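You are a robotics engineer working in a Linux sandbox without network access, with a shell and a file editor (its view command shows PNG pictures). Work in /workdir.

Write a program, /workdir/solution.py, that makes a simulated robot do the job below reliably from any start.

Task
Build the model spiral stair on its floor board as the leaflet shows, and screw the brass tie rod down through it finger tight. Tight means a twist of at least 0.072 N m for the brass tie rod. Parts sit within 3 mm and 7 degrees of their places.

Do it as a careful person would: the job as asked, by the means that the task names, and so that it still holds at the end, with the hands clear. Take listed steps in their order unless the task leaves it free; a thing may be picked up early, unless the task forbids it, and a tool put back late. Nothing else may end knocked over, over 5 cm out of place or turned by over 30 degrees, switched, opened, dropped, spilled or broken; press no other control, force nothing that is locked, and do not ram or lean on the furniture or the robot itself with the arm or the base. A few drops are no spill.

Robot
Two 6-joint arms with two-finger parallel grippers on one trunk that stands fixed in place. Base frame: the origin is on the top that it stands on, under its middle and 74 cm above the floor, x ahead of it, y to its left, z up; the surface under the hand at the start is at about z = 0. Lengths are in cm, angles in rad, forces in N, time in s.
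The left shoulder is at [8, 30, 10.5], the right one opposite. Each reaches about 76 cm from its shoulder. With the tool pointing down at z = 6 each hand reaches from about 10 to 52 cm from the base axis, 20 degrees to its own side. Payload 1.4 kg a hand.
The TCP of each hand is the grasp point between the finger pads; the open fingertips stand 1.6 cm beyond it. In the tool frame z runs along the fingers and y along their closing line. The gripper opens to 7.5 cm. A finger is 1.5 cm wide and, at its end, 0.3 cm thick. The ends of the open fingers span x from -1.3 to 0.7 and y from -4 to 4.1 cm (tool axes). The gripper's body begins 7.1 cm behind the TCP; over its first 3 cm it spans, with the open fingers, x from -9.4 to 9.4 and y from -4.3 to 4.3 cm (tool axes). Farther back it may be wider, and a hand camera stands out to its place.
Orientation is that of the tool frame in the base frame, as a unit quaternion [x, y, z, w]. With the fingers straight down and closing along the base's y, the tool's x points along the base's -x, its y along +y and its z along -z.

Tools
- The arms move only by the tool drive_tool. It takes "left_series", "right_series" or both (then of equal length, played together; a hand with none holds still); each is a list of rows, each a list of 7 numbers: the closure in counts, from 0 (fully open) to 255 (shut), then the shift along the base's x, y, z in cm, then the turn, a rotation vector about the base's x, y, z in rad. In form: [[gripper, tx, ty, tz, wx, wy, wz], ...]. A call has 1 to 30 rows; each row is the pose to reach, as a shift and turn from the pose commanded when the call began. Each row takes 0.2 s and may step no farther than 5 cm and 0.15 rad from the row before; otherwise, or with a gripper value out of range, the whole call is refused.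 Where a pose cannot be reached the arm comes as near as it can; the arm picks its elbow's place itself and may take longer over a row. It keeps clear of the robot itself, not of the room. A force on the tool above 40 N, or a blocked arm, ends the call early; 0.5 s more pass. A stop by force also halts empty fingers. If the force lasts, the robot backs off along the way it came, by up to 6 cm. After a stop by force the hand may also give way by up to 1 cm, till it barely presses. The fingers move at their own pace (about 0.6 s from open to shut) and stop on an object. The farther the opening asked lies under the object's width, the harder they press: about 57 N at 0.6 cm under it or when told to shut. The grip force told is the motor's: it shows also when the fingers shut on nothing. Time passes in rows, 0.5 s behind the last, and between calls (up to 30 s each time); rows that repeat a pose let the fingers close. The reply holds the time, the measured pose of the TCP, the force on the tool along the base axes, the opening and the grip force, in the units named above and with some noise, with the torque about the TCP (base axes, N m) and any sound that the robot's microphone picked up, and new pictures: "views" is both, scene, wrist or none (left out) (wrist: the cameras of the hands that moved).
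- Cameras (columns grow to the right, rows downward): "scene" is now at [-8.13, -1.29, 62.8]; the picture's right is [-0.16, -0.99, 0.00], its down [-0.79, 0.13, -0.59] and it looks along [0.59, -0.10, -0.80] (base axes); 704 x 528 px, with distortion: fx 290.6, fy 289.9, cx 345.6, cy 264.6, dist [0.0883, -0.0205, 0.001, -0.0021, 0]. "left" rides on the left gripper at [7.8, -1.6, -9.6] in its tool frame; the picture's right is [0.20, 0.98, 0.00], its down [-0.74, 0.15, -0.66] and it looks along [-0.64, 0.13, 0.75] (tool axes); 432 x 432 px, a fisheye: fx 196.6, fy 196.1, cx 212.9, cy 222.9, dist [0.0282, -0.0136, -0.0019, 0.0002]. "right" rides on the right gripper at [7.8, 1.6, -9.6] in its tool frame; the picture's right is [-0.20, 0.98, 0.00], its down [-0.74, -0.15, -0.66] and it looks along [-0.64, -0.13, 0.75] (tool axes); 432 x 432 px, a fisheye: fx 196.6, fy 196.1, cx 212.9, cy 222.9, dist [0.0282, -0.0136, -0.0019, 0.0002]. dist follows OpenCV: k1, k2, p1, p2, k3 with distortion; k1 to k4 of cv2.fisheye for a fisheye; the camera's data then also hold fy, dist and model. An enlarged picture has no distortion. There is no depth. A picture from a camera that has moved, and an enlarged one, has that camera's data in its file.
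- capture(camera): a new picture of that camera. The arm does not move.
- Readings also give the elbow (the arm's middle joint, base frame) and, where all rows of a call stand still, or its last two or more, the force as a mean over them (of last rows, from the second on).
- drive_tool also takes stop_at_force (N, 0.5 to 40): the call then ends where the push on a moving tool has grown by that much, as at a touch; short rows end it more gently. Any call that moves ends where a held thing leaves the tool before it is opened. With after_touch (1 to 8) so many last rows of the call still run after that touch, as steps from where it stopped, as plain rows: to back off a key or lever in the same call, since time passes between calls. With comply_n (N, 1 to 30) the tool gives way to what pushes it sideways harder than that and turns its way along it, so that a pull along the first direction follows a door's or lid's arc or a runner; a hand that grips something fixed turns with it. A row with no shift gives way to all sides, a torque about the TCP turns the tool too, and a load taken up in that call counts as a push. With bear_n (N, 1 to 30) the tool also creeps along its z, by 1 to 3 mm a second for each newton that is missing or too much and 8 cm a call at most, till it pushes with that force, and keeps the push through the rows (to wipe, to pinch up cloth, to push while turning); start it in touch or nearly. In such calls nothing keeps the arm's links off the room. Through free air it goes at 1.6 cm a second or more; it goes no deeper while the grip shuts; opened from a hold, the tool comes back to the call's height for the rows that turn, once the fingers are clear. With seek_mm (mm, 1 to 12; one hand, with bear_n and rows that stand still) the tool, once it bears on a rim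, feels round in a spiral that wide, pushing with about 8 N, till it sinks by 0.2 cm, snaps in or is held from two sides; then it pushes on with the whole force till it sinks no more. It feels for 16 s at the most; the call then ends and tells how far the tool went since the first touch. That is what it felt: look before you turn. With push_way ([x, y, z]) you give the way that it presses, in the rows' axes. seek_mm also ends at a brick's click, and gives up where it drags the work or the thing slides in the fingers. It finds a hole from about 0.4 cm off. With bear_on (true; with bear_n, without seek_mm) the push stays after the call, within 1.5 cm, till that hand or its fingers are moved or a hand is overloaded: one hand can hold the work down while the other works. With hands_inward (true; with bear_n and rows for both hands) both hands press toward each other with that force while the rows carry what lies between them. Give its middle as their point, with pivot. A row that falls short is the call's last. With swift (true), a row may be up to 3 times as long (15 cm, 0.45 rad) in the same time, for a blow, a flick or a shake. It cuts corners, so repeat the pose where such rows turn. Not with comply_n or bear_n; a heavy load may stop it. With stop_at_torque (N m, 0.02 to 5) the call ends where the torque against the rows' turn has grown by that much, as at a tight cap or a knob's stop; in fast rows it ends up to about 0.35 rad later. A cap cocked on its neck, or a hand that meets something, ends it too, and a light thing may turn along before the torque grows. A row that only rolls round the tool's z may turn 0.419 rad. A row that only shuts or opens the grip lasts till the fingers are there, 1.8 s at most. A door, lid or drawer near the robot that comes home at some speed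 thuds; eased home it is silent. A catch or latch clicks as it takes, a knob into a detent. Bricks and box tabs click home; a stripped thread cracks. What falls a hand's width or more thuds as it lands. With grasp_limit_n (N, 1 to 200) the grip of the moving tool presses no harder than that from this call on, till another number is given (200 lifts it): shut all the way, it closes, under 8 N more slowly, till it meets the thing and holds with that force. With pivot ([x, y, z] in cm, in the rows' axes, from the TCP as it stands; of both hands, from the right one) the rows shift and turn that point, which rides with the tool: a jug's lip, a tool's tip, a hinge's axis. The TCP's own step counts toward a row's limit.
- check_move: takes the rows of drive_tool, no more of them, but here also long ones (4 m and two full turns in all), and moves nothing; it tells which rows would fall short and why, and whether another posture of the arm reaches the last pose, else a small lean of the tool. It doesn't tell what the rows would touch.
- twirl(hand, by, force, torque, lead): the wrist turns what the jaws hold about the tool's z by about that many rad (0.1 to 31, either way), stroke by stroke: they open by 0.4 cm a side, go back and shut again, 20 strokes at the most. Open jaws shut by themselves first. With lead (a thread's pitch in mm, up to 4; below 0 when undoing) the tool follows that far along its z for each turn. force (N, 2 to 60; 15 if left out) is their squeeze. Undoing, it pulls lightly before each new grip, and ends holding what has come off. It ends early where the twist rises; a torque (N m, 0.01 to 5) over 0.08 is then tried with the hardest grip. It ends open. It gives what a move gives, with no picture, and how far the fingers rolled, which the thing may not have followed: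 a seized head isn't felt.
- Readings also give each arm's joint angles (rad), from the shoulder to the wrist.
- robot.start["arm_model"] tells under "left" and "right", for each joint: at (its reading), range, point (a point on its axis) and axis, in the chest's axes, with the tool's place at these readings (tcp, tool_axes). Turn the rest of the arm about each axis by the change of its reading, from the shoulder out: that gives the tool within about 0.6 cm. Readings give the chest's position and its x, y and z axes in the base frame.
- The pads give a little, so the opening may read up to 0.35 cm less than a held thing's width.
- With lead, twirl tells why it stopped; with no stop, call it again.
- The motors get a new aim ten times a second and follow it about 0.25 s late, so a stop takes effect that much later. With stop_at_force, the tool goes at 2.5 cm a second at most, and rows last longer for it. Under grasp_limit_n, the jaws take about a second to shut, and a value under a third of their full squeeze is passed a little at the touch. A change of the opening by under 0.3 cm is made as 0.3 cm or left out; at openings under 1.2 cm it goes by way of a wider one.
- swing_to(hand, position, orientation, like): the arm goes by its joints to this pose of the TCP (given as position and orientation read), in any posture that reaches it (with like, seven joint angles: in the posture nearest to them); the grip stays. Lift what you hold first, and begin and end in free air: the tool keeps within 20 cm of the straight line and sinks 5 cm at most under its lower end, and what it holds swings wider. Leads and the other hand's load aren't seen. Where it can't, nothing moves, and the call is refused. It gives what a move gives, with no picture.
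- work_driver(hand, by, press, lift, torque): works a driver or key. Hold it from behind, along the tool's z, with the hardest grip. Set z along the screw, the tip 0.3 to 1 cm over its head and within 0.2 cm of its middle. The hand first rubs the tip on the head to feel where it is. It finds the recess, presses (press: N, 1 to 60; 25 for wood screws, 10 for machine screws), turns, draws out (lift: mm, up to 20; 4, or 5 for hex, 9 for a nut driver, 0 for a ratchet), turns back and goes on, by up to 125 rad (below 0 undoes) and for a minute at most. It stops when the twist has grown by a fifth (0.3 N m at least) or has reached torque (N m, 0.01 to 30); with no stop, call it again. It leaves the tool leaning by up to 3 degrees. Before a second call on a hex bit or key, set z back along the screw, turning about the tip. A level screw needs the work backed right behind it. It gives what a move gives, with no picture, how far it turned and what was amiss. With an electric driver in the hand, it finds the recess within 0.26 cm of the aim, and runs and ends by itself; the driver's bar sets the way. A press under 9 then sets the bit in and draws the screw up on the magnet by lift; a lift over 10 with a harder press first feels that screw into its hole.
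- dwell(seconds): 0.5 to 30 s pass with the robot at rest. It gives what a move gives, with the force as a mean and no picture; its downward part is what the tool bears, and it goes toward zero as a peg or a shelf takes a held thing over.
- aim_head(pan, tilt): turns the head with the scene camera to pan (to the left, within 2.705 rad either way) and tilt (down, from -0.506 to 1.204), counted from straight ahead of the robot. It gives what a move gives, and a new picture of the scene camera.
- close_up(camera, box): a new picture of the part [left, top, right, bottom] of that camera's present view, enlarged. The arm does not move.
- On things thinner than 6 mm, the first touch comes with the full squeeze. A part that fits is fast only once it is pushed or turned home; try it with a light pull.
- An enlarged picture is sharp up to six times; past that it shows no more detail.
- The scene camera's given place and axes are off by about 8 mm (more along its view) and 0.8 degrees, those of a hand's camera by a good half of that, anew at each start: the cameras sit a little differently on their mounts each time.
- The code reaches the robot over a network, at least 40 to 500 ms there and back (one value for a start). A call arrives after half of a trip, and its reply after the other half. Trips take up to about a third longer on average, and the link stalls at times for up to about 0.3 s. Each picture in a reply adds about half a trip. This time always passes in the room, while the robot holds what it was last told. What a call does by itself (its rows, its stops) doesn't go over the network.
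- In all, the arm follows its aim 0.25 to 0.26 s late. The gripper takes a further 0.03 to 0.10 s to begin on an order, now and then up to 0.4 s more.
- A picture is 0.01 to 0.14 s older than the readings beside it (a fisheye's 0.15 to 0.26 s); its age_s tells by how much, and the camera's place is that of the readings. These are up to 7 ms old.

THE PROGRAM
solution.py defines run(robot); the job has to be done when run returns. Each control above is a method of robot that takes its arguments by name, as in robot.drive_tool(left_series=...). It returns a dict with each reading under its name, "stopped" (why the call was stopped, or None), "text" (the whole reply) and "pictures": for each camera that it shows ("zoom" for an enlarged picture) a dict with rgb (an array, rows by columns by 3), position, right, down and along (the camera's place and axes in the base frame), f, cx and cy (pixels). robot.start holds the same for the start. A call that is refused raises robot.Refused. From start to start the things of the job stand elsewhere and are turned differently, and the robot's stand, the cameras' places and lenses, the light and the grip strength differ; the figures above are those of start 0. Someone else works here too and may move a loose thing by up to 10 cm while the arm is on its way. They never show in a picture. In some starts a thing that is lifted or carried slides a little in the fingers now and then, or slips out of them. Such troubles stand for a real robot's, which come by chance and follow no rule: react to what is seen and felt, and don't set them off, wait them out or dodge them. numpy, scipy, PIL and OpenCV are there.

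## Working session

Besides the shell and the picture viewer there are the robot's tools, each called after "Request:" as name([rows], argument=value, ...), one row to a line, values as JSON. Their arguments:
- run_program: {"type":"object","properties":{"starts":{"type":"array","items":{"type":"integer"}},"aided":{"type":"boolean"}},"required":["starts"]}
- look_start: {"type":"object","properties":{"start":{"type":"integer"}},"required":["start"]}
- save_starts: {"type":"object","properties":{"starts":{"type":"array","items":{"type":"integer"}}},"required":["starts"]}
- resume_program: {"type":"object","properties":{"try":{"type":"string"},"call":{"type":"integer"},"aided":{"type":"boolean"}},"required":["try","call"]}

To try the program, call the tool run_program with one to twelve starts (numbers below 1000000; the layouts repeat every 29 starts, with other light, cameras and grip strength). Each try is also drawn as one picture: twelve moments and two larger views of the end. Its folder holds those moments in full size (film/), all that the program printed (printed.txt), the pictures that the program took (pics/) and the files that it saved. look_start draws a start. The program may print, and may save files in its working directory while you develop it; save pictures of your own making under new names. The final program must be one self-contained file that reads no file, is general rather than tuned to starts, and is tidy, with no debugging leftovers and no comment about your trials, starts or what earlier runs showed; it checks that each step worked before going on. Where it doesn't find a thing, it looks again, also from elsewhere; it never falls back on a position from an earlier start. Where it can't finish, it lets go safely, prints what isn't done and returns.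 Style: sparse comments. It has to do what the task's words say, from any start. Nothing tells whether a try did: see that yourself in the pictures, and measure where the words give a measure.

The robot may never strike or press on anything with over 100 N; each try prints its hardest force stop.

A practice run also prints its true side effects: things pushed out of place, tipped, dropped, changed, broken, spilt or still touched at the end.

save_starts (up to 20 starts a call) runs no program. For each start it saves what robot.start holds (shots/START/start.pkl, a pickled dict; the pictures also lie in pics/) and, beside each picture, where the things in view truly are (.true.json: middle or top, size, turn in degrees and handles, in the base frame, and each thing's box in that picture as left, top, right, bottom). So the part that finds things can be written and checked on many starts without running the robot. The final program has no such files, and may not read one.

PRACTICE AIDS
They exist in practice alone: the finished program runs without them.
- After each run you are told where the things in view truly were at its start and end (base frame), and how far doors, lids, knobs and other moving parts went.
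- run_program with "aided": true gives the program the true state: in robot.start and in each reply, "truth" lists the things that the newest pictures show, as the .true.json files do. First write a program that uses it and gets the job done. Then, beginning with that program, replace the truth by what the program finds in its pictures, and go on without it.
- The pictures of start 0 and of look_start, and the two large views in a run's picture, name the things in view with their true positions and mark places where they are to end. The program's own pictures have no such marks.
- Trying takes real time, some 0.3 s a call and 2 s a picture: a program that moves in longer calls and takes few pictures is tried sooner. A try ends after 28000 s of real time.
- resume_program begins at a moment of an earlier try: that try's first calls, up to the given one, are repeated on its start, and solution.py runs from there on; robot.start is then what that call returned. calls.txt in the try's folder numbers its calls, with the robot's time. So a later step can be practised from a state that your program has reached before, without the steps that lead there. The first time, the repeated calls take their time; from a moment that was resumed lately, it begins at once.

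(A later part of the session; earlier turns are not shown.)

```bash
cd /workdir; cat src/a_geom.py src/b_vis.py src/c_models.py
```

```text
"""Builds the model spiral stair on its floor board and screws the tie rod down finger tight."""
import copy
import functools
import itertools
import math

import cv2
import numpy as np
from scipy.optimize import linear_sum_assignment
from scipy.sparse.csgraph import dijkstra
from scipy.spatial import ConvexHull
from scipy.spatial.distance import cdist
from scipy.spatial.transform import Rotation

UP = np.array([0, 0, 1.0])


class Stuck(Exception):
    """The job cannot go on."""


# ---------------------------------------------------------------- poses

def unit(v):
    return v / np.linalg.norm(v, axis=-1, keepdims=True)


def wrap(a):
    return (a + np.pi) % (2 * np.pi) - np.pi


def rot(v):
    return cv2.Rodrigues(np.array(v, float))[0]


def rotvec(R):
    return Rotation.from_matrix(R).as_rotvec()


def about(axis, angle):
    """Turns about a coordinate axis, for one angle or an array of them."""
    c, s = np.cos(angle), np.sin(angle)
    i, j = (axis + 1) % 3, (axis + 2) % 3
    R = np.zeros(np.shape(angle) + (3, 3))
    R[..., axis, axis], R[..., i, i], R[..., j, j], R[..., i, j], R[..., j, i] = 1, c, c, -s, s
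    return R


def rz(angle):
    return about(2, angle)


def onto(a, b):
    """The least turn that takes direction a to direction b."""
    axis = np.cross(unit(a), unit(b))
    size = np.linalg.norm(axis)
    return rot(axis / max(size, 1e-12) * math.atan2(size, unit(a) @ unit(b)))


def ortho(R):
    u, _, vt = np.linalg.svd(R)
    return u @ vt


def pose(R=None, p=None):
    T = np.eye(4)
    if R is not None:
        T[:3, :3] = R
    if p is not None:
        T[:3, 3] = p
    return T


def inv(T):
    return pose(T[:3, :3].T, -T[:3, :3].T @ T[:3, 3])


def apply(T, points):
    return np.asarray(points, float) @ T[:3, :3].T + T[:3, 3]


def nudge(T, d):
    return pose(rot(d[3:]) @ T[:3, :3], T[:3, 3] + d[:3])


def raised(T, height):
    return pose(T[:3, :3], T[:3, 3] + height * UP)


def between(A, B):
    """Shift and turn that take pose A to pose B."""
    return np.r_[B[:3, 3] - A[:3, 3], rotvec(B[:3, :3] @ A[:3, :3].T)]


def heading(T):
    return math.atan2(T[1, 0] - T[0, 1], T[0, 0] + T[1, 1])


def slant(T):
    return math.acos(min(1.0, T[2, 2]))


def tool_axes(yaw, tilt):
    """Fingers down and closing level, their tips swung out by tilt towards yaw."""
    return rz(yaw) @ about(1, -np.asarray(tilt)) @ np.diag([-1, 1, -1.0])
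# ---------------------------------------------------------------- solids

TABLE, BLACK, WOOD, EDGE, STEEL, SHINY, FLOOR, PLINTH, WALL, RED, BRASS, HAND, BLOCK, BORE = range(14)
COLOURS = np.array([[170, 170, 170], [38, 36, 36], [160, 105, 45], [130, 78, 28], [135, 135, 138], [0, 0, 0],
                    [170, 105, 42], [70, 38, 15], [110, 105, 105], [135, 45, 50], [135, 100, 25], [42, 42, 42],
                    [165, 135, 85], [15, 15, 15]], float)


class Solid:
    """A convex solid; paint gives a face's material from its normal."""

    def __init__(self, points, paint, outline=True):
        self.points = np.array(points, float)
        self.outline = outline
        hull = ConvexHull(self.points)
        planes, face = [], []
        for e in hull.equations:
            same = [i for i, p in enumerate(planes) if np.abs(p - e).max() < 1e-6]
            if not same:
                planes.append(e)
            face.append(same[0] if same else len(planes) - 1)
        planes = np.array(planes)
        self.normals, self.offsets = planes[:, :3], -planes[:, 3]
        self.material = np.array([paint(n) if callable(paint) else paint for n in self.normals])
        edges = []
        for s, (tri, near) in enumerate(zip(hull.simplices, hull.neighbors)):
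            for k in range(3):
                if face[s] < face[near[k]]:
                    edges.append([tri[k - 1], tri[k - 2], face[s], face[near[k]]])
        self.edges = np.array(edges)
        self.sharp = (self.normals[self.edges[:, 2]] * self.normals[self.edges[:, 3]]).sum(1) < 0.82
        self.centre = (self.points.min(0) + self.points.max(0)) / 2
        self.radius = np.linalg.norm(self.points - self.centre, axis=1).max()


def ring(r, z, n=40, turn=0.0):
    a = turn + np.arange(n) * 2 * np.pi / n
    r = r / math.sqrt(math.cos(np.pi / n)) if n > 4 else r * math.sqrt(2)
    return np.c_[r * np.cos(a), r * np.sin(a), np.full(n, z)]


def turned(profile, n=40, turn=0.0):
    return np.vstack([ring(r, z, n, turn) for r, z in profile])


def block(x, y, z):
    return np.array([[a, b, c] for a in x for b in y for c in z], float)


def tube(a, b, r, n=12):
    d = np.array(b, float) - a
    w = d / np.linalg.norm(d)
    u = np.cross(w, [0.31, 0.95, 0.02] if abs(w[2]) > 0.8 else [0, 0, 1.0])
    u /= np.linalg.norm(u)
    return turned([(r, 0), (r, np.linalg.norm(d))], n) @ np.array([u, np.cross(w, u), w]) + a


def polar(r, angle, z):
    return np.array([r * math.cos(angle), r * math.sin(angle), z])


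def cast(bodies, eye, rays):
    """First hit of unit rays: distance, material, and an id of the face."""
    n = len(rays)
    depth, material, ident = np.full(n, np.inf), np.zeros(n, int), np.full(n, -1)
    for b, (solids, T) in enumerate(bodies):
        o, v = T[:3, :3].T @ (eye - T[:3, 3]), rays @ T[:3, :3]
        c = np.array([s.centre for s in solids]) - o
        near = (c * c).sum(1) - (v @ c.T) ** 2 < np.array([s.radius for s in solids]) ** 2
        for k in np.flatnonzero(near.any(0)):
            s, i = solids[k], np.flatnonzero(near[:, k])
            slope = v[i] @ s.normals.T
            slope[np.abs(slope) < 1e-12] = 1e-12
            t = (s.offsets - s.normals @ o) / slope
            enter = np.where(slope < 0, t, -np.inf)
            face, first = enter.argmax(1), enter.max(1)
            hit = (first < np.where(slope > 0, t, np.inf).min(1)) & (first > 0) & (first < depth[i])
            i, face = i[hit], face[hit]
            depth[i], material[i], ident[i] = first[hit], s.material[face], (b * 1000 + k) * 1000 + face
    return depth, material, ident


# ---------------------------------------------------------------- pictures

def table_colour(rgb):
    """The commonest bright and greyish colour of a picture."""
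    c = np.asarray(rgb, float)[::3, ::3, :3].reshape(-1, 3)
    c = c[(np.ptp(c, axis=1) < 0.25 * c.max(1)) & (c.max(1) > 70)]
    return np.median(c[c.sum(1) >= np.percentile(c.sum(1), 40)], axis=0)


class View:
    """A picture, balanced to the table's colour, with its camera."""

    def __init__(self, picture, white):
        p = picture
        self.rgb = (np.asarray(p['rgb'])[:, :, :3] * (COLOURS[TABLE] / white)).astype(np.float32)
        self.h, self.w = self.rgb.shape[:2]
        self.T = pose(ortho(np.array([p['right'], p['down'], p['along']], float).T), p['position'])
        self.f, self.c = np.array([p['f'], p.get('fy') or p['f']]), np.array([p['cx'], p['cy']])
        self.fisheye = p.get('model') == 'fisheye'
        self.k = np.array(p['dist'], float) if p.get('dist') is not None else np.zeros(5)

    @property
    def eye(self):
        return self.T[:3, 3]

    def moved(self, T):
        view = copy.copy(self)
        view.T = T @ self.T
        return view

    def project(self, X):
        c = (np.asarray(X, float) - self.eye) @ self.T[:3, :3]
        k = self.k
        if self.fisheye:
            r = np.hypot(c[..., 0], c[..., 1]) + 1e-9
            a = np.arctan2(r, c[..., 2])
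            s = np.minimum(a * a, 2.5)
            m = c[..., :2] * (a * (1 + s * (k[0] + s * (k[1] + s * (k[2] + s * k[3])))) / r)[..., None]
        else:
            m = c[..., :2] / np.maximum(c[..., 2:], 1e-3)
            x, y = m[..., 0], m[..., 1]
            s = np.minimum(x * x + y * y, 3.0)
            m = m * (1 + s * (k[0] + s * (k[1] + s * k[4])))[..., None] + np.stack(
                [2 * k[2] * x * y + k[3] * (s + 2 * x * x), k[2] * (s + 2 * y * y) + 2 * k[3] * x * y], -1)
        return m * self.f + self.c

    def rays(self, uv):
        m = ((np.asarray(uv, float) - self.c) / self.f).reshape(-1, 1, 2)
        if self.fisheye:
            m = cv2.fisheye.undistortPoints(m, np.eye(3), self.k)
        elif self.k.any():
            m = cv2.undistortPoints(m, np.eye(3), self.k)
        return unit(np.c_[m.reshape(-1, 2), np.ones(len(m))]) @ self.T[:3, :3].T

    def inside(self, uv, margin=2.0):
        ok = (uv >= margin).all(-1) & (uv[..., 0] < self.w - 1 - margin) & (uv[..., 1] < self.h - 1 - margin)
        if self.fisheye:
            ok &= np.linalg.norm(uv - self.c, axis=-1) < 0.505 * self.w - margin
        return ok

    def sample(self, uv, image=None):
        uv = np.asarray(uv, np.float32)
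        flat = uv.reshape(-1, 2)
        pad = np.zeros((-len(flat) % 512, 2), np.float32)
        image = self.rgb if image is None else image
        out = cv2.remap(image, np.vstack([flat, pad]).reshape(-1, 512, 2), None, cv2.INTER_LINEAR,
                        borderMode=cv2.BORDER_REPLICATE)
        return out.reshape(-1, *image.shape[2:])[:len(flat)].reshape(*uv.shape[:-1], *image.shape[2:])


# ---------------------------------------------------------------- fitting a model's edges to pictures

def contour(solids, T, view, others, spacing):
    """Points on the model's edges that should show, with the colour step expected across each."""
    eye = T[:3, :3].T @ (view.eye - T[:3, 3])
    ends, info = [], []
    for k, s in enumerate(solids):
        if s.outline:
            front = s.normals @ eye > s.offsets
            a, b = front[s.edges[:, 2]], front[s.edges[:, 3]]
            e = np.flatnonzero((a != b) | (a & b & s.sharp))
            ends.append(s.points[s.edges[e, :2]])
            info.append(np.c_[np.full(len(e), k), s.edges[e], (a & b)[e]])
    ends, info = np.vstack(ends), np.vstack(info)
    world = ends @ T[:3, :3].T + T[:3, 3]
    span = np.linalg.norm(unit(world[:, 0] - view.eye) - unit(world[:, 1] - view.eye), axis=1) * view.f[0]
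    count = np.diff(np.floor(np.r_[0, np.cumsum(span)] / spacing)).astype(int)
    e = np.repeat(np.arange(len(ends)), count)
    share = ((np.arange(len(e)) - np.repeat(np.cumsum(count) - count, count) + 0.5) / count[e])[:, None]
    X = world[e, 0] * (1 - share) + world[e, 1] * share
    keep = view.inside(view.project(X))
    e, share, X = e[keep], share[keep], X[keep]
    if len(e) == 0:
        return None
    along = unit(world[e, 1] - world[e, 0])
    ray, far = unit(X - view.eye), np.linalg.norm(X - view.eye, axis=1)
    side = unit(np.cross(along, ray) + 1e-12)
    uv = view.project(X)
    tangent = unit(view.project(X + 0.01 * along) - uv + 1e-12)
    normal = np.c_[-tangent[:, 1], tangent[:, 0]]
    gain = ((view.project(X + 0.01 * side) - uv) * normal).sum(1) * 100
    normal *= np.where(gain < 0, -1, 1)[:, None]
    crease = info[e, 5] == 1
    off = side * np.where(crease, 2.5 / (np.abs(gain) + 1e-6), np.minimum(1.5 / (np.abs(gain) + 1e-6), 0.12))[:, None]
    depth, material, ident = (a.reshape(3, -1) for a in cast(
        [(solids, T)] + list(others), view.eye, np.vstack([ray, unit(X - off - view.eye), unit(X + off - view.eye)])))
    faces = np.sort(info[e, :1] * 1000 + info[e, 3:5], axis=1)
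    step = COLOURS[material[2]] - COLOURS[material[1]]
    step[(material[1:] == SHINY).any(0)] = np.nan
    own = (ident[1:] >= 0) & (ident[1:] < 1000000)
    keep = (depth[0] > far - 0.04) & ~(np.linalg.norm(step, axis=1) < 48) & own.any(0)
    keep &= (own | (depth[1:] > far - 0.15)).all(0)
    keep &= ~crease | (np.sort(ident[1:].T, axis=1) == faces).all(1)
    if not keep.any():
        return None
    return dict(local=((X - T[:3, 3]) @ T[:3, :3])[keep], normal=normal[keep], step=step[keep],
                solid=info[e, 0][keep], ends=info[e, 1:3][keep], share=share[keep], material=material[1:, keep].T)


def find_edges(view, uv, normal, step, reach):
    """Offsets along the normals to the best matching colour steps, and their strengths."""
    stride = max(1.0, reach / 14)
    n = int(np.ceil(reach / stride)) + 2
    s = np.arange(-n, n + 1) * stride
    tangent = np.c_[normal[:, 1], -normal[:, 0]]
    line = uv[:, None] + s[:, None] * normal[:, None]
    image = view.rgb if stride < 1.5 else cv2.GaussianBlur(view.rgb, (0, 0), 0.45 * stride)
    profile = sum(view.sample(line + t * stride * tangent[:, None], image) for t in (-1.2, 0, 1.2)) / 3
    grad = profile[:, 2:] - profile[:, :-2]
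    size = np.linalg.norm(grad, axis=2) + 1e-6
    score = np.where(np.isnan(step[:, :1]), 0.6 * size, (grad * unit(step)[:, None]).sum(2))
    score = np.where(view.inside(line[:, 1:-1], 1), np.maximum(score, 0) ** 2 / size, 0)
    mid = score[:, 1:-1]
    peak = (mid >= score[:, :-2]) & (mid > score[:, 2:])
    i = (np.minimum(mid, 60) ** 0.7 * mid ** 0.3 * peak * np.exp(-0.7 * (s[2:-2] / reach) ** 2)).argmax(1) + 1
    rows = np.arange(len(uv))
    a, b, c = score[rows, i - 1], score[rows, i], score[rows, i + 1]
    offset = s[i + 1] + stride * np.clip(0.5 * (a - c) / np.minimum(a - 2 * b + c, -1e-6), -0.5, 0.5)
    return offset, np.where(peak[rows, i - 1], b, 0)


def fit(solids, T, views, others=(), reach=0.4, prior=None, sigma=(1, 1, 1, 0.15, 0.15, 0.15)):
    """Pose of a model in the views, searched from reach cm down; also the share and number of agreeing edge points."""
    prior = T if prior is None else prior
    stiff = np.diag(1 / np.square(sigma))
    middle = apply(T, np.mean([s.centre for s in solids], axis=0))
    density = [view.f[0] / max(np.linalg.norm(middle - view.eye), 8.0) for view in views]
    finest = 2.2 / max(density)
    share, agree = 0.0, 0
    for span in np.geomspace(max(reach, finest), finest, 2 + max(0, int(math.log(reach / finest) / 0.6))):
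        found, total = [], 0
        for view, per_cm in zip(views, density):
            c = contour(solids, T, view, others, np.clip(per_cm / 10, 2, 5))
            if c:
                pixels = np.clip(span * per_cm, 2.2, 36)
                uv = view.project(apply(T, c['local']))
                offset, strength = find_edges(view, uv, c['normal'], c['step'], pixels)
                sure = ~np.isnan(c['step'][:, 0])
                weight = np.clip((strength - 5) / 20, 0, 1) * np.where(sure, 1, 0.5 * (span < 0.1))
                found.append((view, c['local'], c['normal'], uv + offset[:, None] * c['normal'], weight, sure,
                              np.geomspace(pixels * 0.7, max(0.6, pixels * 0.15), 5), max(1.2, 0.025 * per_cm)))
                total += sure.sum()
        if total < 8:
            return T, 0.0, 0
        for k in range(5):
            H, g = stiff.copy(), stiff @ between(T, prior)
            agree = 0
            for view, local, normal, target, weight, sure, scales, close in found:
                lever = local @ T[:3, :3].T
                uv = view.project(lever + T[:3, 3] + np.vstack([np.zeros(3), np.eye(3) * 1e-3])[:, None])
                G = ((uv[1:] - uv[0]) * normal).sum(2).T * 1e3
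                J = np.c_[G, np.cross(lever, G)]
                r = ((target - uv[0]) * normal).sum(1)
                w = weight / (1 + (r / scales[k]) ** 2) ** 2 / (4 * scales[k] ** 2)
                H += (J.T * w) @ J
                g += J.T @ (w * r)
                agree += int(((np.abs(r) < close) & (weight > 0.1) & sure).sum())
            T = nudge(T, np.linalg.solve(H, g))
        share = agree / total
    return T, share, agree
# ---------------------------------------------------------------- the parts and the gripper

STEP_TURN, RISE, SPIGOT = math.radians(30), 1.5, 0.6
FIRST_TURN, FLOOR_Z, PEDESTAL_Z = math.radians(150), 2.0, 3.2
TREADS = 9
ROD_SHAFT, ROD_FOOT, STAND_Z = 15.7, 0.6, 5.4


def capped(top, side):
    return lambda n: top if n[2] > 0.3 else side


def bore(z):
    return Solid(turned([(0.228, z - 0.01), (0.228, z + 0.003)], 20), BORE)


def spigot(z, turn):
    profile = [(0.505, z), (0.505, z + SPIGOT - 0.125), (0.405, z + SPIGOT)]
    return [Solid(turned(profile, 4, turn + np.pi / 4), capped(STEEL, SHINY)), bore(z + SPIGOT)]


def hub(z0, z1):
    return Solid(turned([(1.0, z0), (1.0, z1 - 0.055), (0.945, z1)]), BLACK)


def plate(a0, a1):
    arc = np.linspace(a0, a1, 2 + int((a1 - a0) / 0.1))
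    return [Solid([polar(r, a, z) for z in heights for r, angles in ((5.6, arc), (0.62, (a0, a1))) for a in angles], paint)
            for heights, paint in (((0.12, 0.345), capped(WOOD, EDGE)), ((0, 0.12), BLACK))]


def railing(posts, angles, heights):
    line = [polar(6.0, a, z) for a, z in zip(angles, heights)]
    solids = [Solid(tube(a, b, 0.133), WOOD) for a, b in zip(line, line[1:])]
    for a in posts:
        solids.append(Solid(tube(polar(6.0, a, 0.3), polar(6.0, a, np.interp(a, angles, heights)), 0.092), BLACK))
        solids.append(Solid(block([5.5, 6.12], [-0.13, 0.13], [0, 0.3]) @ rz(a).T, BLACK, outline=False))
    return solids


def tread_model():
    angles = np.linspace(-0.236, 0.236, 5)
    return ([hub(0, RISE)] + spigot(RISE, STEP_TURN) + plate(-STEP_TURN / 2, STEP_TURN / 2)
            + railing([0], angles, 5.83 + RISE * angles / STEP_TURN))


def landing_model():
    angles = np.r_[np.linspace(-0.236, 0.264, 5), np.linspace(0.39, 1.021, 6)]
    return ([hub(0, RISE), bore(RISE)] + plate(-STEP_TURN / 2, 2 * STEP_TURN)
            + railing([0, 0.436, 0.873], angles, np.minimum(5.83 + RISE * angles / STEP_TURN, 6.59)))


def board_model():
    mat = block([3.41, 6.82], [-1.1, 1.1], [FLOOR_Z, FLOOR_Z + 0.02]) @ rz(math.radians(115)).T
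    return [Solid(block([-9, 9], [-9, 9], [0, FLOOR_Z]), capped(FLOOR, PLINTH)),
            Solid(block([8, 9], [-9, 9], [FLOOR_Z, 6.3]), WALL),
            Solid(block([-2.05, 8], [-9, -8], [FLOOR_Z, 6.3]), WALL),
            Solid(turned([(1.3, FLOOR_Z), (1.3, FLOOR_Z + 0.22), (0.95, FLOOR_Z + 0.25)]), BLACK),
            hub(FLOOR_Z, PEDESTAL_Z), Solid(mat, RED)] + spigot(PEDESTAL_Z, FIRST_TURN)


@functools.lru_cache(None)
def gripper_model(gap):
    tip = [[0.4, -0.038, 1.6], [0.4, 0.259, 1.6], [-0.894, -0.072, 1.312], [-0.894, 0.078, 1.312]]
    middle = [[0.409, 0.093, -0.951], [0.409, 0.746, -0.951], [-2.955, 0.075, -0.951], [-2.955, 0.375, -0.951]]
    root = [[0.45, 0.29, -4.8], [0.444, 2.405, -4.8], [-6.46, 0.326, -4.8], [-6.46, 2.2, -4.8]]
    carrier = block([-8.5, 0.7], [0.1, 2.5], [-7, -4.6])
    solids = [Solid((np.array(points) + [0, gap / 2, 0]) * [1, side, 1], HAND, outline)
              for side in (-1, 1) for points, outline in ((tip + middle, True), (middle + root, True), (carrier, False))]
    return solids + [Solid(block([-9.4, 0.9], [-4.5, 4.5], [-10, -6.3]), HAND, outline=False)]


def rod_model():
    knob = [(0.75, ROD_SHAFT), (0.8, ROD_SHAFT + 0.05), (0.8, ROD_SHAFT + 1.02), (0.27, ROD_SHAFT + 1.25)]
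    finial = [(0.27, 17.1), (0.426, 17.29), (0.426, 17.53), (0.245, 17.72), (0.06, 17.92)]
    return [Solid(turned(profile, 24), BRASS) for profile in ([(0.19, 0), (0.19, ROD_SHAFT)], knob, finial)]


def stand_model():
    return [Solid(block([-2, 2], [-2, 2], [0.5, STAND_Z]), BLOCK), Solid(block([-2.9, 2.9], [-2.9, 2.9], [0, 0.5]), BLOCK)]


def seat(level):
    """Where the part of this level belongs, in the board's frame."""
    return pose(rz(FIRST_TURN + level * STEP_TURN), [0, 0, PEDESTAL_Z + level * RISE])


def dots(solids, cell):
    """Balls, as rows of place and radius, that cover the solids' surfaces."""
    points = []
    for s in solids:
        corners = s.points[ConvexHull(s.points).simplices]
        n = int(2 * s.radius / cell * 2) + 2
        mix = np.array([[i, j, n - i - j] for i in range(n + 1) for j in range(n + 1 - i)]) / n
        points.append((mix @ corners).reshape(-1, 3))
    points = np.vstack(points)
    points = points[points[:, 2] > 0.01]
    _, group = np.unique(np.floor(points / cell + 0.5), axis=0, return_inverse=True)
    count = np.bincount(group.ravel())
    return np.c_[np.stack([np.bincount(group.ravel(), c) / count for c in points.T], 1), np.full(len(count), 0.35 * cell)]


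def carried(T, balls):
    return np.c_[apply(T, balls[:, :3]), balls[:, 3]]


def placed(solids, T):
    """The solids moved by T, to be joined to others as one model."""
    copies = [copy.copy(s) for s in solids]
    for s in copies:
        s.points, s.centre, s.normals = apply(T, s.points), apply(T, s.centre), s.normals @ T[:3, :3].T
        s.offsets = s.offsets + s.normals @ T[:3, 3]
    return copies
```

```bash
cd /workdir; cat src/d_arm.py src/e_plan.py
```

```text
# ---------------------------------------------------------------- the arms

OPEN = 3.3


class Chain:
    """Closed-form kinematics of one arm, for single poses or arrays of them."""
    USED = [0, 1, 3, 4, 5, 6]

    def __init__(self, model, chest):
        self.start = np.array(model['at'])[self.USED]
        self.lo, self.hi = np.array(model['range'])[self.USED].T
        points = np.array(model['point'])[self.USED] + chest
        axes = unit(np.array(model['axis'])[self.USED])
        tool = pose(ortho(np.array(model['tool_axes']).T), np.array(model['tcp']) + chest)
        for j in range(6):
            R = rot(-axes[j] * self.start[j])
            back = pose(R, points[j] - R @ points[j])
            points[j:], axes[j:], tool = apply(back, points[j:]), axes[j:] @ R.T, back @ tool
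        self.sign = round(axes[0, 2])
        self.base = points[0] * [1, 1, 0]
        self.shoulder = (points[1] - self.base) * [1, 0, 1]
        self.upper, self.fore = np.diff(points[1:4], axis=0) * [1, 0, 1]
        self.neck = (points[4] - points[3]) * UP
        self.zero = np.round(tool[:3, :3])
        self.offset = self.zero.T @ (tool[:3, 3] - points[3] - self.neck) * [1, 0, 1]

    def links(self, q):
        """Tool poses, and the places of shoulder, elbow, wrist pitch joint and wrist centre."""
        q = np.asarray(q, float)
        R = rz(self.sign * q[..., 0])
        joints = [self.base + R @ self.shoulder]
        for j, link in enumerate((self.upper, self.fore, self.neck)):
            R = R @ about(1, q[..., j + 1])
            joints.append(joints[-1] + R @ link)
        R = R @ about(0, self.sign * q[..., 4]) @ about(1, q[..., 5]) @ self.zero
        T = np.zeros(q.shape[:-1] + (4, 4))
        T[..., :3, :3], T[..., :3, 3], T[..., 3, 3] = R, joints[-1] + R @ self.offset, 1
        return T, np.stack(joints, -2)

    def fk(self, q):
        return self.links(q)[0]

    def jacobian(self, q, held=np.eye(4)):
        T = self.fk(q + np.vstack([np.zeros(6), np.eye(6) * 1e-5])) @ held
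        spin = T[1:, :3, :3] @ T[0, :3, :3].T
        return np.c_[T[1:, :3, 3] - T[0, :3, 3], spin[:, 2, 1], spin[:, 0, 2], spin[:, 1, 0]].T * 1e5

    def ik(self, T):
        """Elbow-up joint angles; NaN beyond the arm's length."""
        wrist = T[..., :3, 3] - T[..., :3, :3] @ self.offset - self.base
        swing = np.arctan2(wrist[..., 1], wrist[..., 0])
        M = rz(-swing) @ T[..., :3, :3] @ self.zero.T * self.sign
        pitch = np.arctan2(M[..., 0, 1], M[..., 2, 1]) % (2 * np.pi)
        x = np.hypot(wrist[..., 0], wrist[..., 1]) - self.shoulder[0] - self.neck[2] * np.sin(pitch)
        z = wrist[..., 2] - self.shoulder[2] - self.neck[2] * np.cos(pitch)
        a, b = np.linalg.norm(self.upper), np.linalg.norm(self.fore)
        with np.errstate(invalid='ignore'):
            bend = np.arccos((x * x + z * z - a * a - b * b) / (2 * a * b))
        lift = np.arctan2(x, z) - np.arctan2(b * np.sin(bend), a + b * np.cos(bend))
        elbow = bend - math.atan2(self.fore[0], self.fore[2])
        return np.stack([self.sign * swing, lift, elbow, pitch - lift - elbow,
                         np.arccos(np.clip(M[..., 1, 1] * self.sign, -1, 1)),
                         np.arctan2(M[..., 1, 0], -M[..., 1, 2])], -1)

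    def spare(self, q):
        """How far the joints are from their limits and from a stretched elbow."""
        room = np.minimum(q - self.lo, self.hi - q).min(-1)
        return np.nan_to_num(np.minimum(room, q[..., 2] - 0.45), nan=-1.0)


class Link:
    """The robot, with its latest readings."""

    def __init__(self, robot):
        self.robot, self.now = robot, robot.start
        self.white = {camera: table_colour(picture['rgb']) for camera, picture in robot.start['pictures'].items()}

    def call(self, name, **arguments):
        reply = getattr(self.robot, name)(**arguments)
        self.now = {**self.now, **reply}
        DBG.call(name, arguments, reply)  #D
        return reply

    def picture(self, camera, box=None):
        if box is None:
            picture = self.call('capture', camera=camera)['pictures'][camera]
        else:
            picture = self.call('close_up', camera=camera, box=[int(round(b)) for b in box])['pictures']['zoom']
        return View(picture, self.white[camera])


class Halted(Exception):
    """A move ended early."""


class Arm:
    FRICTION = np.array([11, 17, 17, 14, 11, 11]) / 1000
    SCATTER = np.array([1.5, 2.5, 2.5, 1.7, 1.2, 1.2]) / 1000
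    SUBSETS = np.array(list(itertools.product([0, 1], repeat=6)), float)

    def __init__(self, link, side):
        self.link, self.side = link, side
        self.chain = Chain(link.now['arm_model'][side], np.array(link.now['chest position']))
        self.aim = self.chain.start.copy()
        self.closure = 0
        self.slack = np.array([self.FRICTION, self.FRICTION])
        self.mount = np.eye(4)
        self.lean, self.offset = np.eye(3), np.zeros(3)
        self.camera = self.at_stair = None

    def read(self, name):
        return np.array(self.link.now[f'{self.side}_{name}'], float)

    @property
    def gap(self):
        return float(self.read('finger_gap'))

    @property
    def joints(self):
        """The coarse joint readings, sharpened by the finer reading of the tool's pose."""
        q = self.read('joint angles')[Chain.USED]
        told = pose(Rotation.from_quat(self.read('orientation')).as_matrix(), self.read('position'))
        weight = np.array([100, 100, 100, 1200, 1200, 1200.0])
        J = self.chain.jacobian(q) * weight[:, None]
        return q + np.linalg.solve(J.T @ J + 1500 ** 2 * np.eye(6), J.T @ (between(self.chain.fk(q), told) * weight))

    def links(self, q):
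        """As the chain gives them, but with the lean and offset that the camera has shown."""
        T, joints = self.chain.links(q)
        T = T @ pose(self.lean)
        T[..., :3, 3] += self.offset
        return T, joints + self.offset

    @property
    def tool(self):
        return self.links(self.joints)[0]

    def solve(self, T):
        T = T @ pose(self.lean.T)
        T[..., :3, 3] -= self.offset
        return self.chain.ik(T)

    def anchor(self, seen, known):
        """Corrects lean and offset so that a pose seen in the tool's frame falls on its known pose."""
        true, told = known @ inv(seen), self.chain.fk(self.joints)
        self.lean, self.offset = told[:3, :3].T @ true[:3, :3], true[:3, 3] - told[:3, 3]

    def body(self):
        return gripper_model(round(self.gap, 1)), np.eye(4)

    def send(self, qs, **options):
        for i in range(0, len(qs), 30):
            origin = self.chain.fk(self.aim)
            part = np.clip(qs[i:i + 30], self.chain.lo + 0.004, self.chain.hi - 0.004)
            rows = [[int(self.closure)] + between(origin, T).tolist() for T in self.chain.fk(part)]
            reply = self.link.call('drive_tool', **{self.side + '_series': rows}, **options)
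            self.aim = part[-1]
            if reply.get('stopped'):
                self.aim = self.joints
                raise Halted(reply['stopped'])

    def follow(self, qs, hold=2):
        """Leads each joint along the path by its friction, then lets the command rest on the path's end."""
        qs = np.array(qs)
        before = self.joints
        way, lead = np.zeros(6), []
        for step, whole in zip(np.diff(np.vstack([before, qs]), axis=0), qs - before):
            way = np.where(np.abs(step) > 1e-3 / len(qs), np.sign(step), way)
            lead.append(way * np.where(way > 0, self.slack[0], self.slack[1]))
        rows = qs + lead
        self.send(np.vstack([rows] + [rows[-1]] * hold + [qs[-1]]))
        return way

    def path(self, corners, speed):
        """Rows through these joint angles, eased in and out."""
        corners = np.array(corners)
        dense = np.vstack([np.linspace(a, b, 12)[:-1] for a, b in zip(corners, corners[1:])] + [corners[-1]])
        T = self.chain.fk(dense)
        turn = np.linalg.norm(np.diff(T[:, :3, :3], axis=0), axis=(1, 2)) / math.sqrt(2)
        shift = np.linalg.norm(np.diff(T[:, :3, 3], axis=0), axis=1)
        length = np.r_[0, np.cumsum(np.maximum(shift / speed, turn / min(0.1, 0.04 * speed)) + 1e-9)]
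        count = int(math.ceil(length[-1] + min(2.0, length[-1])))
        pace = np.minimum(np.minimum(np.arange(1, count + 1), np.arange(count, 0, -1)), 3.0)
        at = np.cumsum(pace) / pace.sum() * length[-1]
        return np.stack([np.interp(at, length, column) for column in dense.T], 1)

    def line(self, goal, speed=2.0):
        start = self.tool
        d = between(start, goal)
        qs = self.solve(np.array([nudge(start, d * s) for s in np.linspace(0, 1, 7)[1:]]))
        if self.chain.spare(qs).min() < -0.005:
            raise Halted('out of reach')
        self.follow(self.path(np.vstack([self.joints, qs]), speed))

    def travel(self, corners, speed=3.5):
        corners = [self.joints] + list(corners)
        self.follow(np.vstack([self.path(leg, speed) for leg in zip(corners, corners[1:])]))

    def settle(self, goal, held=np.eye(4), near=(0.05, 0.05, 0.08), angle=0.014, rounds=5):
        """Creeps up on a pose of the tool, or of what it holds, with short pulses of as few joints as will do."""
        weight = 1 / np.r_[near, np.broadcast_to(angle, 3)]
        for _ in range(rounds):
            q = self.joints
            miss = between(self.tool @ held, goal) * weight
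            DBG.say('    settle', miss / weight * [10, 10, 10, 57, 57, 57], level=2)  #D
            if np.abs(miss).max() < 1:
                return
            J = self.chain.jacobian(q, pose(self.lean) @ held) * weight[:, None]
            Js = J * self.SUBSETS[:, None]
            steps = np.linalg.solve(Js.transpose(0, 2, 1) @ Js + 400 * np.eye(6), (miss @ Js)[..., None])[..., 0]
            cost = np.square(miss - steps @ J.T).sum(1) + self.SUBSETS @ np.square(J * self.SCATTER).sum(0)
            step = steps[1 + cost[1:].argmin()]
            step[np.abs(step) < 1e-3] = 0
            self.pulse(q, step)

    def dip(self, held):
        """The joint step that lowers what is held by 1 cm with the shoulder alone, and the shift and turn it gives."""
        column = self.chain.jacobian(self.joints, pose(self.lean) @ held)[:, 1]
        return np.eye(6)[1] / -column[2], column / -column[2]

    def lower(self, held, depth):
        """Lowers (or raises) by the shoulder alone: friction keeps the other joints, and so the line, steady."""
        q, step = self.joints, self.dip(held)[0] * depth
        self.follow([q + step * share for share in (0.5, 1)])
        DBG.say('      lower', depth, step * 1000, 'got', (self.joints - q) * 1000, level=2)  #D

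    def pulse(self, q, step):
        way = self.follow([q + step])
        moved = (self.joints - q) * way
        DBG.say('      pulse', step * 1000, 'got', (self.joints - q) * 1000, 'slack', np.where(way > 0, self.slack[0], self.slack[1]) * np.abs(way) * 1000, level=2)  #D
        short = np.abs(step) - moved
        short = np.where(moved < 7e-4, np.maximum(short, 0.003), 0.6 * short)
        self.slack += np.array([way > 0, way < 0]) * np.clip(short, -0.006, 0.006)
        self.slack = np.clip(self.slack, 0.4 * self.FRICTION, 2 * self.FRICTION)

    def grip(self, gap, rows=2, **options):
        self.closure = int(np.clip(round(255 * (1 - gap / 7.5)), 0, 255))
        self.send([self.joints] * rows, **options)

    def look(self, points=None, margin=1.15):
        """A picture of the hand camera in the tool's frame, enlarged to take in these points of that frame."""
        box = None
        if points is not None:
            uv = self.camera.project(points)
            half = np.clip(np.ptp(uv, axis=0).max() * margin / 2, 36, 130)
            middle = np.clip((uv.min(0) + uv.max(0)) / 2, half, self.camera.w - half)
            box = np.r_[middle - half, middle + half]
        view = self.link.picture(self.side, box)
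        return view.moved(self.mount @ inv(self.chain.fk(self.joints)))

    def calibrate(self):
        """Finds where the camera really sits, from the fingers in its pictures."""
        self.camera = self.look()
        for gap, reach in ((None, 1.0), (OPEN, 0.2)):
            if gap is None:
                views = [self.camera]
            else:
                self.grip(gap)
                views = [self.look(), self.look(block([-3, 0.4], [-gap / 2 - 0.5, gap / 2 + 0.5], [-2, 1.6]))]
            F, share, _ = fit(*self.body(), views, (), reach, None, (1, 1, 1, 0.004, 0.004, 0.004))
            DBG.say('mount', self.side, between(np.eye(4), F) * [1, 1, 1, 57, 57, 57], share)  #D
            if share > 0.5:
                self.mount, self.camera = inv(F) @ self.mount, self.camera.moved(inv(F))
# ---------------------------------------------------------------- keeping clear

@functools.lru_cache(None)
def hand_shape(side, gap):
    """Six-sided blocks that hold the fingers, the gripper and its camera: their planes and their corners."""
    g, cam = gap / 2, 1.7 if side == 'right' else -1.7
    fingers = np.vstack([block([-0.7, 0.45], [-g - 0.25, g + 0.25], [1.6]), block([-6.5, 0.45], [-g - 2.4, g + 2.4], [-4.8])])
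    pieces = [fingers, block([-8.5, 0.7], [-g - 2.5, g + 2.5], [-7, -4.6]), block([-9.4, 0.9], [-4.5, 4.5], [-10.1, -6.3]),
              block([-9, -1], [-4, 4], [-17, -10]), block([-1, 7], [cam / 2 - 1.3, cam / 2 + 1.3], [-14.5, -10]),
              block([6.4, 10], [cam - 1.7, cam + 1.7], [-12, -8.4])]
    solids = [Solid(points, HAND) for points in pieces]
    return np.vstack([s.normals for s in solids]), np.hstack([s.offsets for s in solids]), np.vstack(pieces)


def hand_distance(points, shape):
    outside = np.maximum(points @ shape[0].T - shape[1], 0)
    return np.sqrt(np.square(outside).reshape(len(points), len(shape[1]) // 6, 6).sum(2).min(1))


def strung(a, b, radius):
    n = int(np.linalg.norm(np.subtract(b, a)) / (0.6 * radius)) + 2
    return np.c_[np.linspace(a, b, n), np.full(n, radius)]


class Room:
    """Obstacles as balls, over the table and in front of the leaning leaflets."""
    CLUTTER, RAILS, LEAFLET_SLOPE = 2.5, 6.5, 0.5

    def __init__(self, balls, back):
        self.balls, self.back = balls, back

    def clearance(self, arm, qs, gap, load=None, low=False):
        """Least distance at each row of joint angles; with low, fingers and load may go down to the table."""
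        T, joints = arm.links(np.atleast_2d(qs))
        R, p = T[:, :3, :3], T[:, :3, 3]
        shape = hand_shape(arm.side, round(gap, 1))
        corners = shape[2]
        if load is not None:
            corners = np.vstack([load[:, :3], corners])
        outer = corners @ R.transpose(0, 2, 1) + p[:, None]
        room = np.minimum(outer[:, -32 if low else 0:, 2].min(1) - (self.CLUTTER if low else self.RAILS),
                          (self.back + self.LEAFLET_SLOPE * outer[..., 2] - outer[..., 0]).min(1))

        span = np.linalg.norm(corners - [0, 0, -6], axis=1).max() + 4
        i, j = np.nonzero(cdist(p - 6 * R[:, :, 2], self.balls[:, :3]) - self.balls[:, 3] < span)
        local = np.einsum('nk,nkl->nl', self.balls[j, :3] - p[i], R[i])
        distance = hand_distance(local, shape)
        if load is not None and len(local):
            distance = np.minimum(distance, cdist(local, load[:, :3]).min(1) - load[0, 3])
        np.minimum.at(room, i, distance - self.balls[j, 3])

        along = np.linspace(0, 1, 6)[:, None, None]
        upper = joints[:, 0] + along * (joints[:, 1] - joints[:, 0])
        own = np.einsum('snk,nkl->snl', upper - p, R).reshape(-1, 3)
        room = np.minimum(room, hand_distance(own, shape).reshape(6, -1).min(0) - 4.0)
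        fore = np.vstack([joints[:, k] + along * (joints[:, k + 1] - joints[:, k]) for k in (1, 2)])
        tall = self.balls[self.balls[:, 2] + self.balls[:, 3] > fore[..., 2].min() - 10]
        if len(tall):
            room = np.minimum(room, (cdist(fore.reshape(-1, 3), tall[:, :3]) - tall[:, 3]).min(1).reshape(12, -1).min(0) - 4.2)
        return np.minimum(room, 4.0)

    def route(self, arm, goal, gap, load=None):
        """Corners of a free path through joint space, or None."""
        start = arm.joints
        rng = np.random.default_rng(1)
        ends = np.array([start, goal])
        at_ends = self.clearance(arm, ends, gap, load)

        def apart(A, B):
            return (cdist(arm.chain.fk(A)[:, :3, 3], arm.chain.fk(B)[:, :3, 3]) + 12 * cdist(A, B, 'chebyshev'))

        def free(qs, margin):
            need = np.minimum(margin, (at_ends - 0.3 + 0.12 * apart(qs, ends)).min(1))
            return self.clearance(arm, qs, gap, load) >= need

        for margin, count in ((2.5, 0), (2.5, 250), (2.0, 600), (1.2, 900)):
            share = np.clip(rng.uniform(-0.5, 1.5, (count, 1)), 0, 1)
            T = arm.chain.fk(start + share * (goal - start))
            spread = rng.choice([3, 6, 12], count)[:, None]
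            T[:, :3, 3] += np.c_[rng.normal(size=(count, 2)) * spread, rng.uniform(0, 14, count)]
            out = rz(np.arctan2(T[:, 1, 3] - arm.chain.base[1], T[:, 0, 3] - arm.chain.base[0]))
            T[:, :3, :3] = (out @ about(1, -rng.uniform(0, 0.5, count)) @ rz(rng.normal(size=count) * 0.3)
                            @ out.transpose(0, 2, 1) @ T[:, :3, :3])
            vias = arm.chain.ik(T)
            vias = vias[arm.chain.spare(vias) > 0.06]
            nodes = np.vstack([ends, vias[free(vias, margin + 0.3)][:200] if len(vias) else vias])
            cost = apart(nodes, nodes) + 8
            checked = set()
            for _ in range(350):
                lengths, before = dijkstra(cost, indices=1, return_predecessors=True)
                if np.isinf(lengths[0]):
                    break
                way = [0]
                while way[-1] != 1:
                    way.append(before[way[-1]])
                for a, b in zip(way, way[1:]):
                    if (a, b) not in checked:
                        if not free(np.linspace(nodes[a], nodes[b], 2 + int(cost[a, b] / 2)), margin).all():
                            cost[a, b] = cost[b, a] = np.inf
                            break
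                        checked.add((a, b))
                else:
                    return nodes[way[1:]]
        return None


# ---------------------------------------------------------------- grasps of a hub

class Grasps:
    """All ways to take a part by its hub: tool poses in the part's frame, each with a cost of its own."""

    def __init__(self, kind):
        yaw, tilt = (a.ravel() for a in np.meshgrid(np.radians(np.arange(0, 360, 12)), np.linspace(-0.14, 0.7, 7)))
        middle, half = np.mean(kind.fan), np.ptp(kind.fan) / 2
        over_plate = np.abs(np.abs(wrap(yaw - middle)) - np.pi / 2) < half + 0.55
        R = tool_axes(yaw, tilt)
        corner = np.c_[-0.4 * np.cos(yaw), -0.4 * np.sin(yaw), np.where(over_plate, 0.6, 0.35)]
        T = np.array([pose(r, c - r @ [0.4, 0, 1.6]) for r, c in zip(R, corner)])
        railing = kind.balls[kind.balls[:, 2] > 0.8]
        railing = railing[np.hypot(railing[:, 0], railing[:, 1]) > 4, :3]
        room = np.array([min(hand_distance(apply(inv(raised(t, h)), railing), hand_shape(side, OPEN)).min()
                             for h in (0, 1.5, 3) for side in ('left', 'right')) for t in T])
        hidden = np.clip(np.abs(wrap(yaw + np.pi - middle + 0.25)) - 1.7, 0, 2)
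        cost = 3 * np.abs(tilt - 0.42) + 6 * np.clip(0.27 - tilt, 0, 1) + 0.6 * over_plate + 0.9 * hidden + 1 / np.clip(room, 0.1, 2.5)
        self.poses, self.cost = T[room > 0.7], cost[room > 0.7]


GRASPS = {kind: Grasps(kind) for kind in (TREAD, LANDING)}


def effort(arm, room, stages, grasps):
    """How awkward each grasp is while its part goes through these poses; infinite where it can't be done."""
    qs = arm.solve(np.array(stages)[:, None] @ grasps)
    spare = arm.chain.spare(qs).min(0)
    clear = np.zeros(len(grasps))
    ok = spare > 0.07
    if ok.any():
        clear[ok] = room.clearance(arm, qs[:, ok].reshape(-1, 6), OPEN, low=True).reshape(len(stages), -1).min(0)
    reach = np.linalg.norm(stages[0][:2, 3] - arm.chain.base[:2])
    cost = 0.25 / np.clip(spare, 0.01, 0.4) + 2 / np.clip(clear, 0.01, 3) + (max(reach - 34, 0) / 9) ** 2
    return np.where(ok & (clear > 0.2), cost, np.inf)
```

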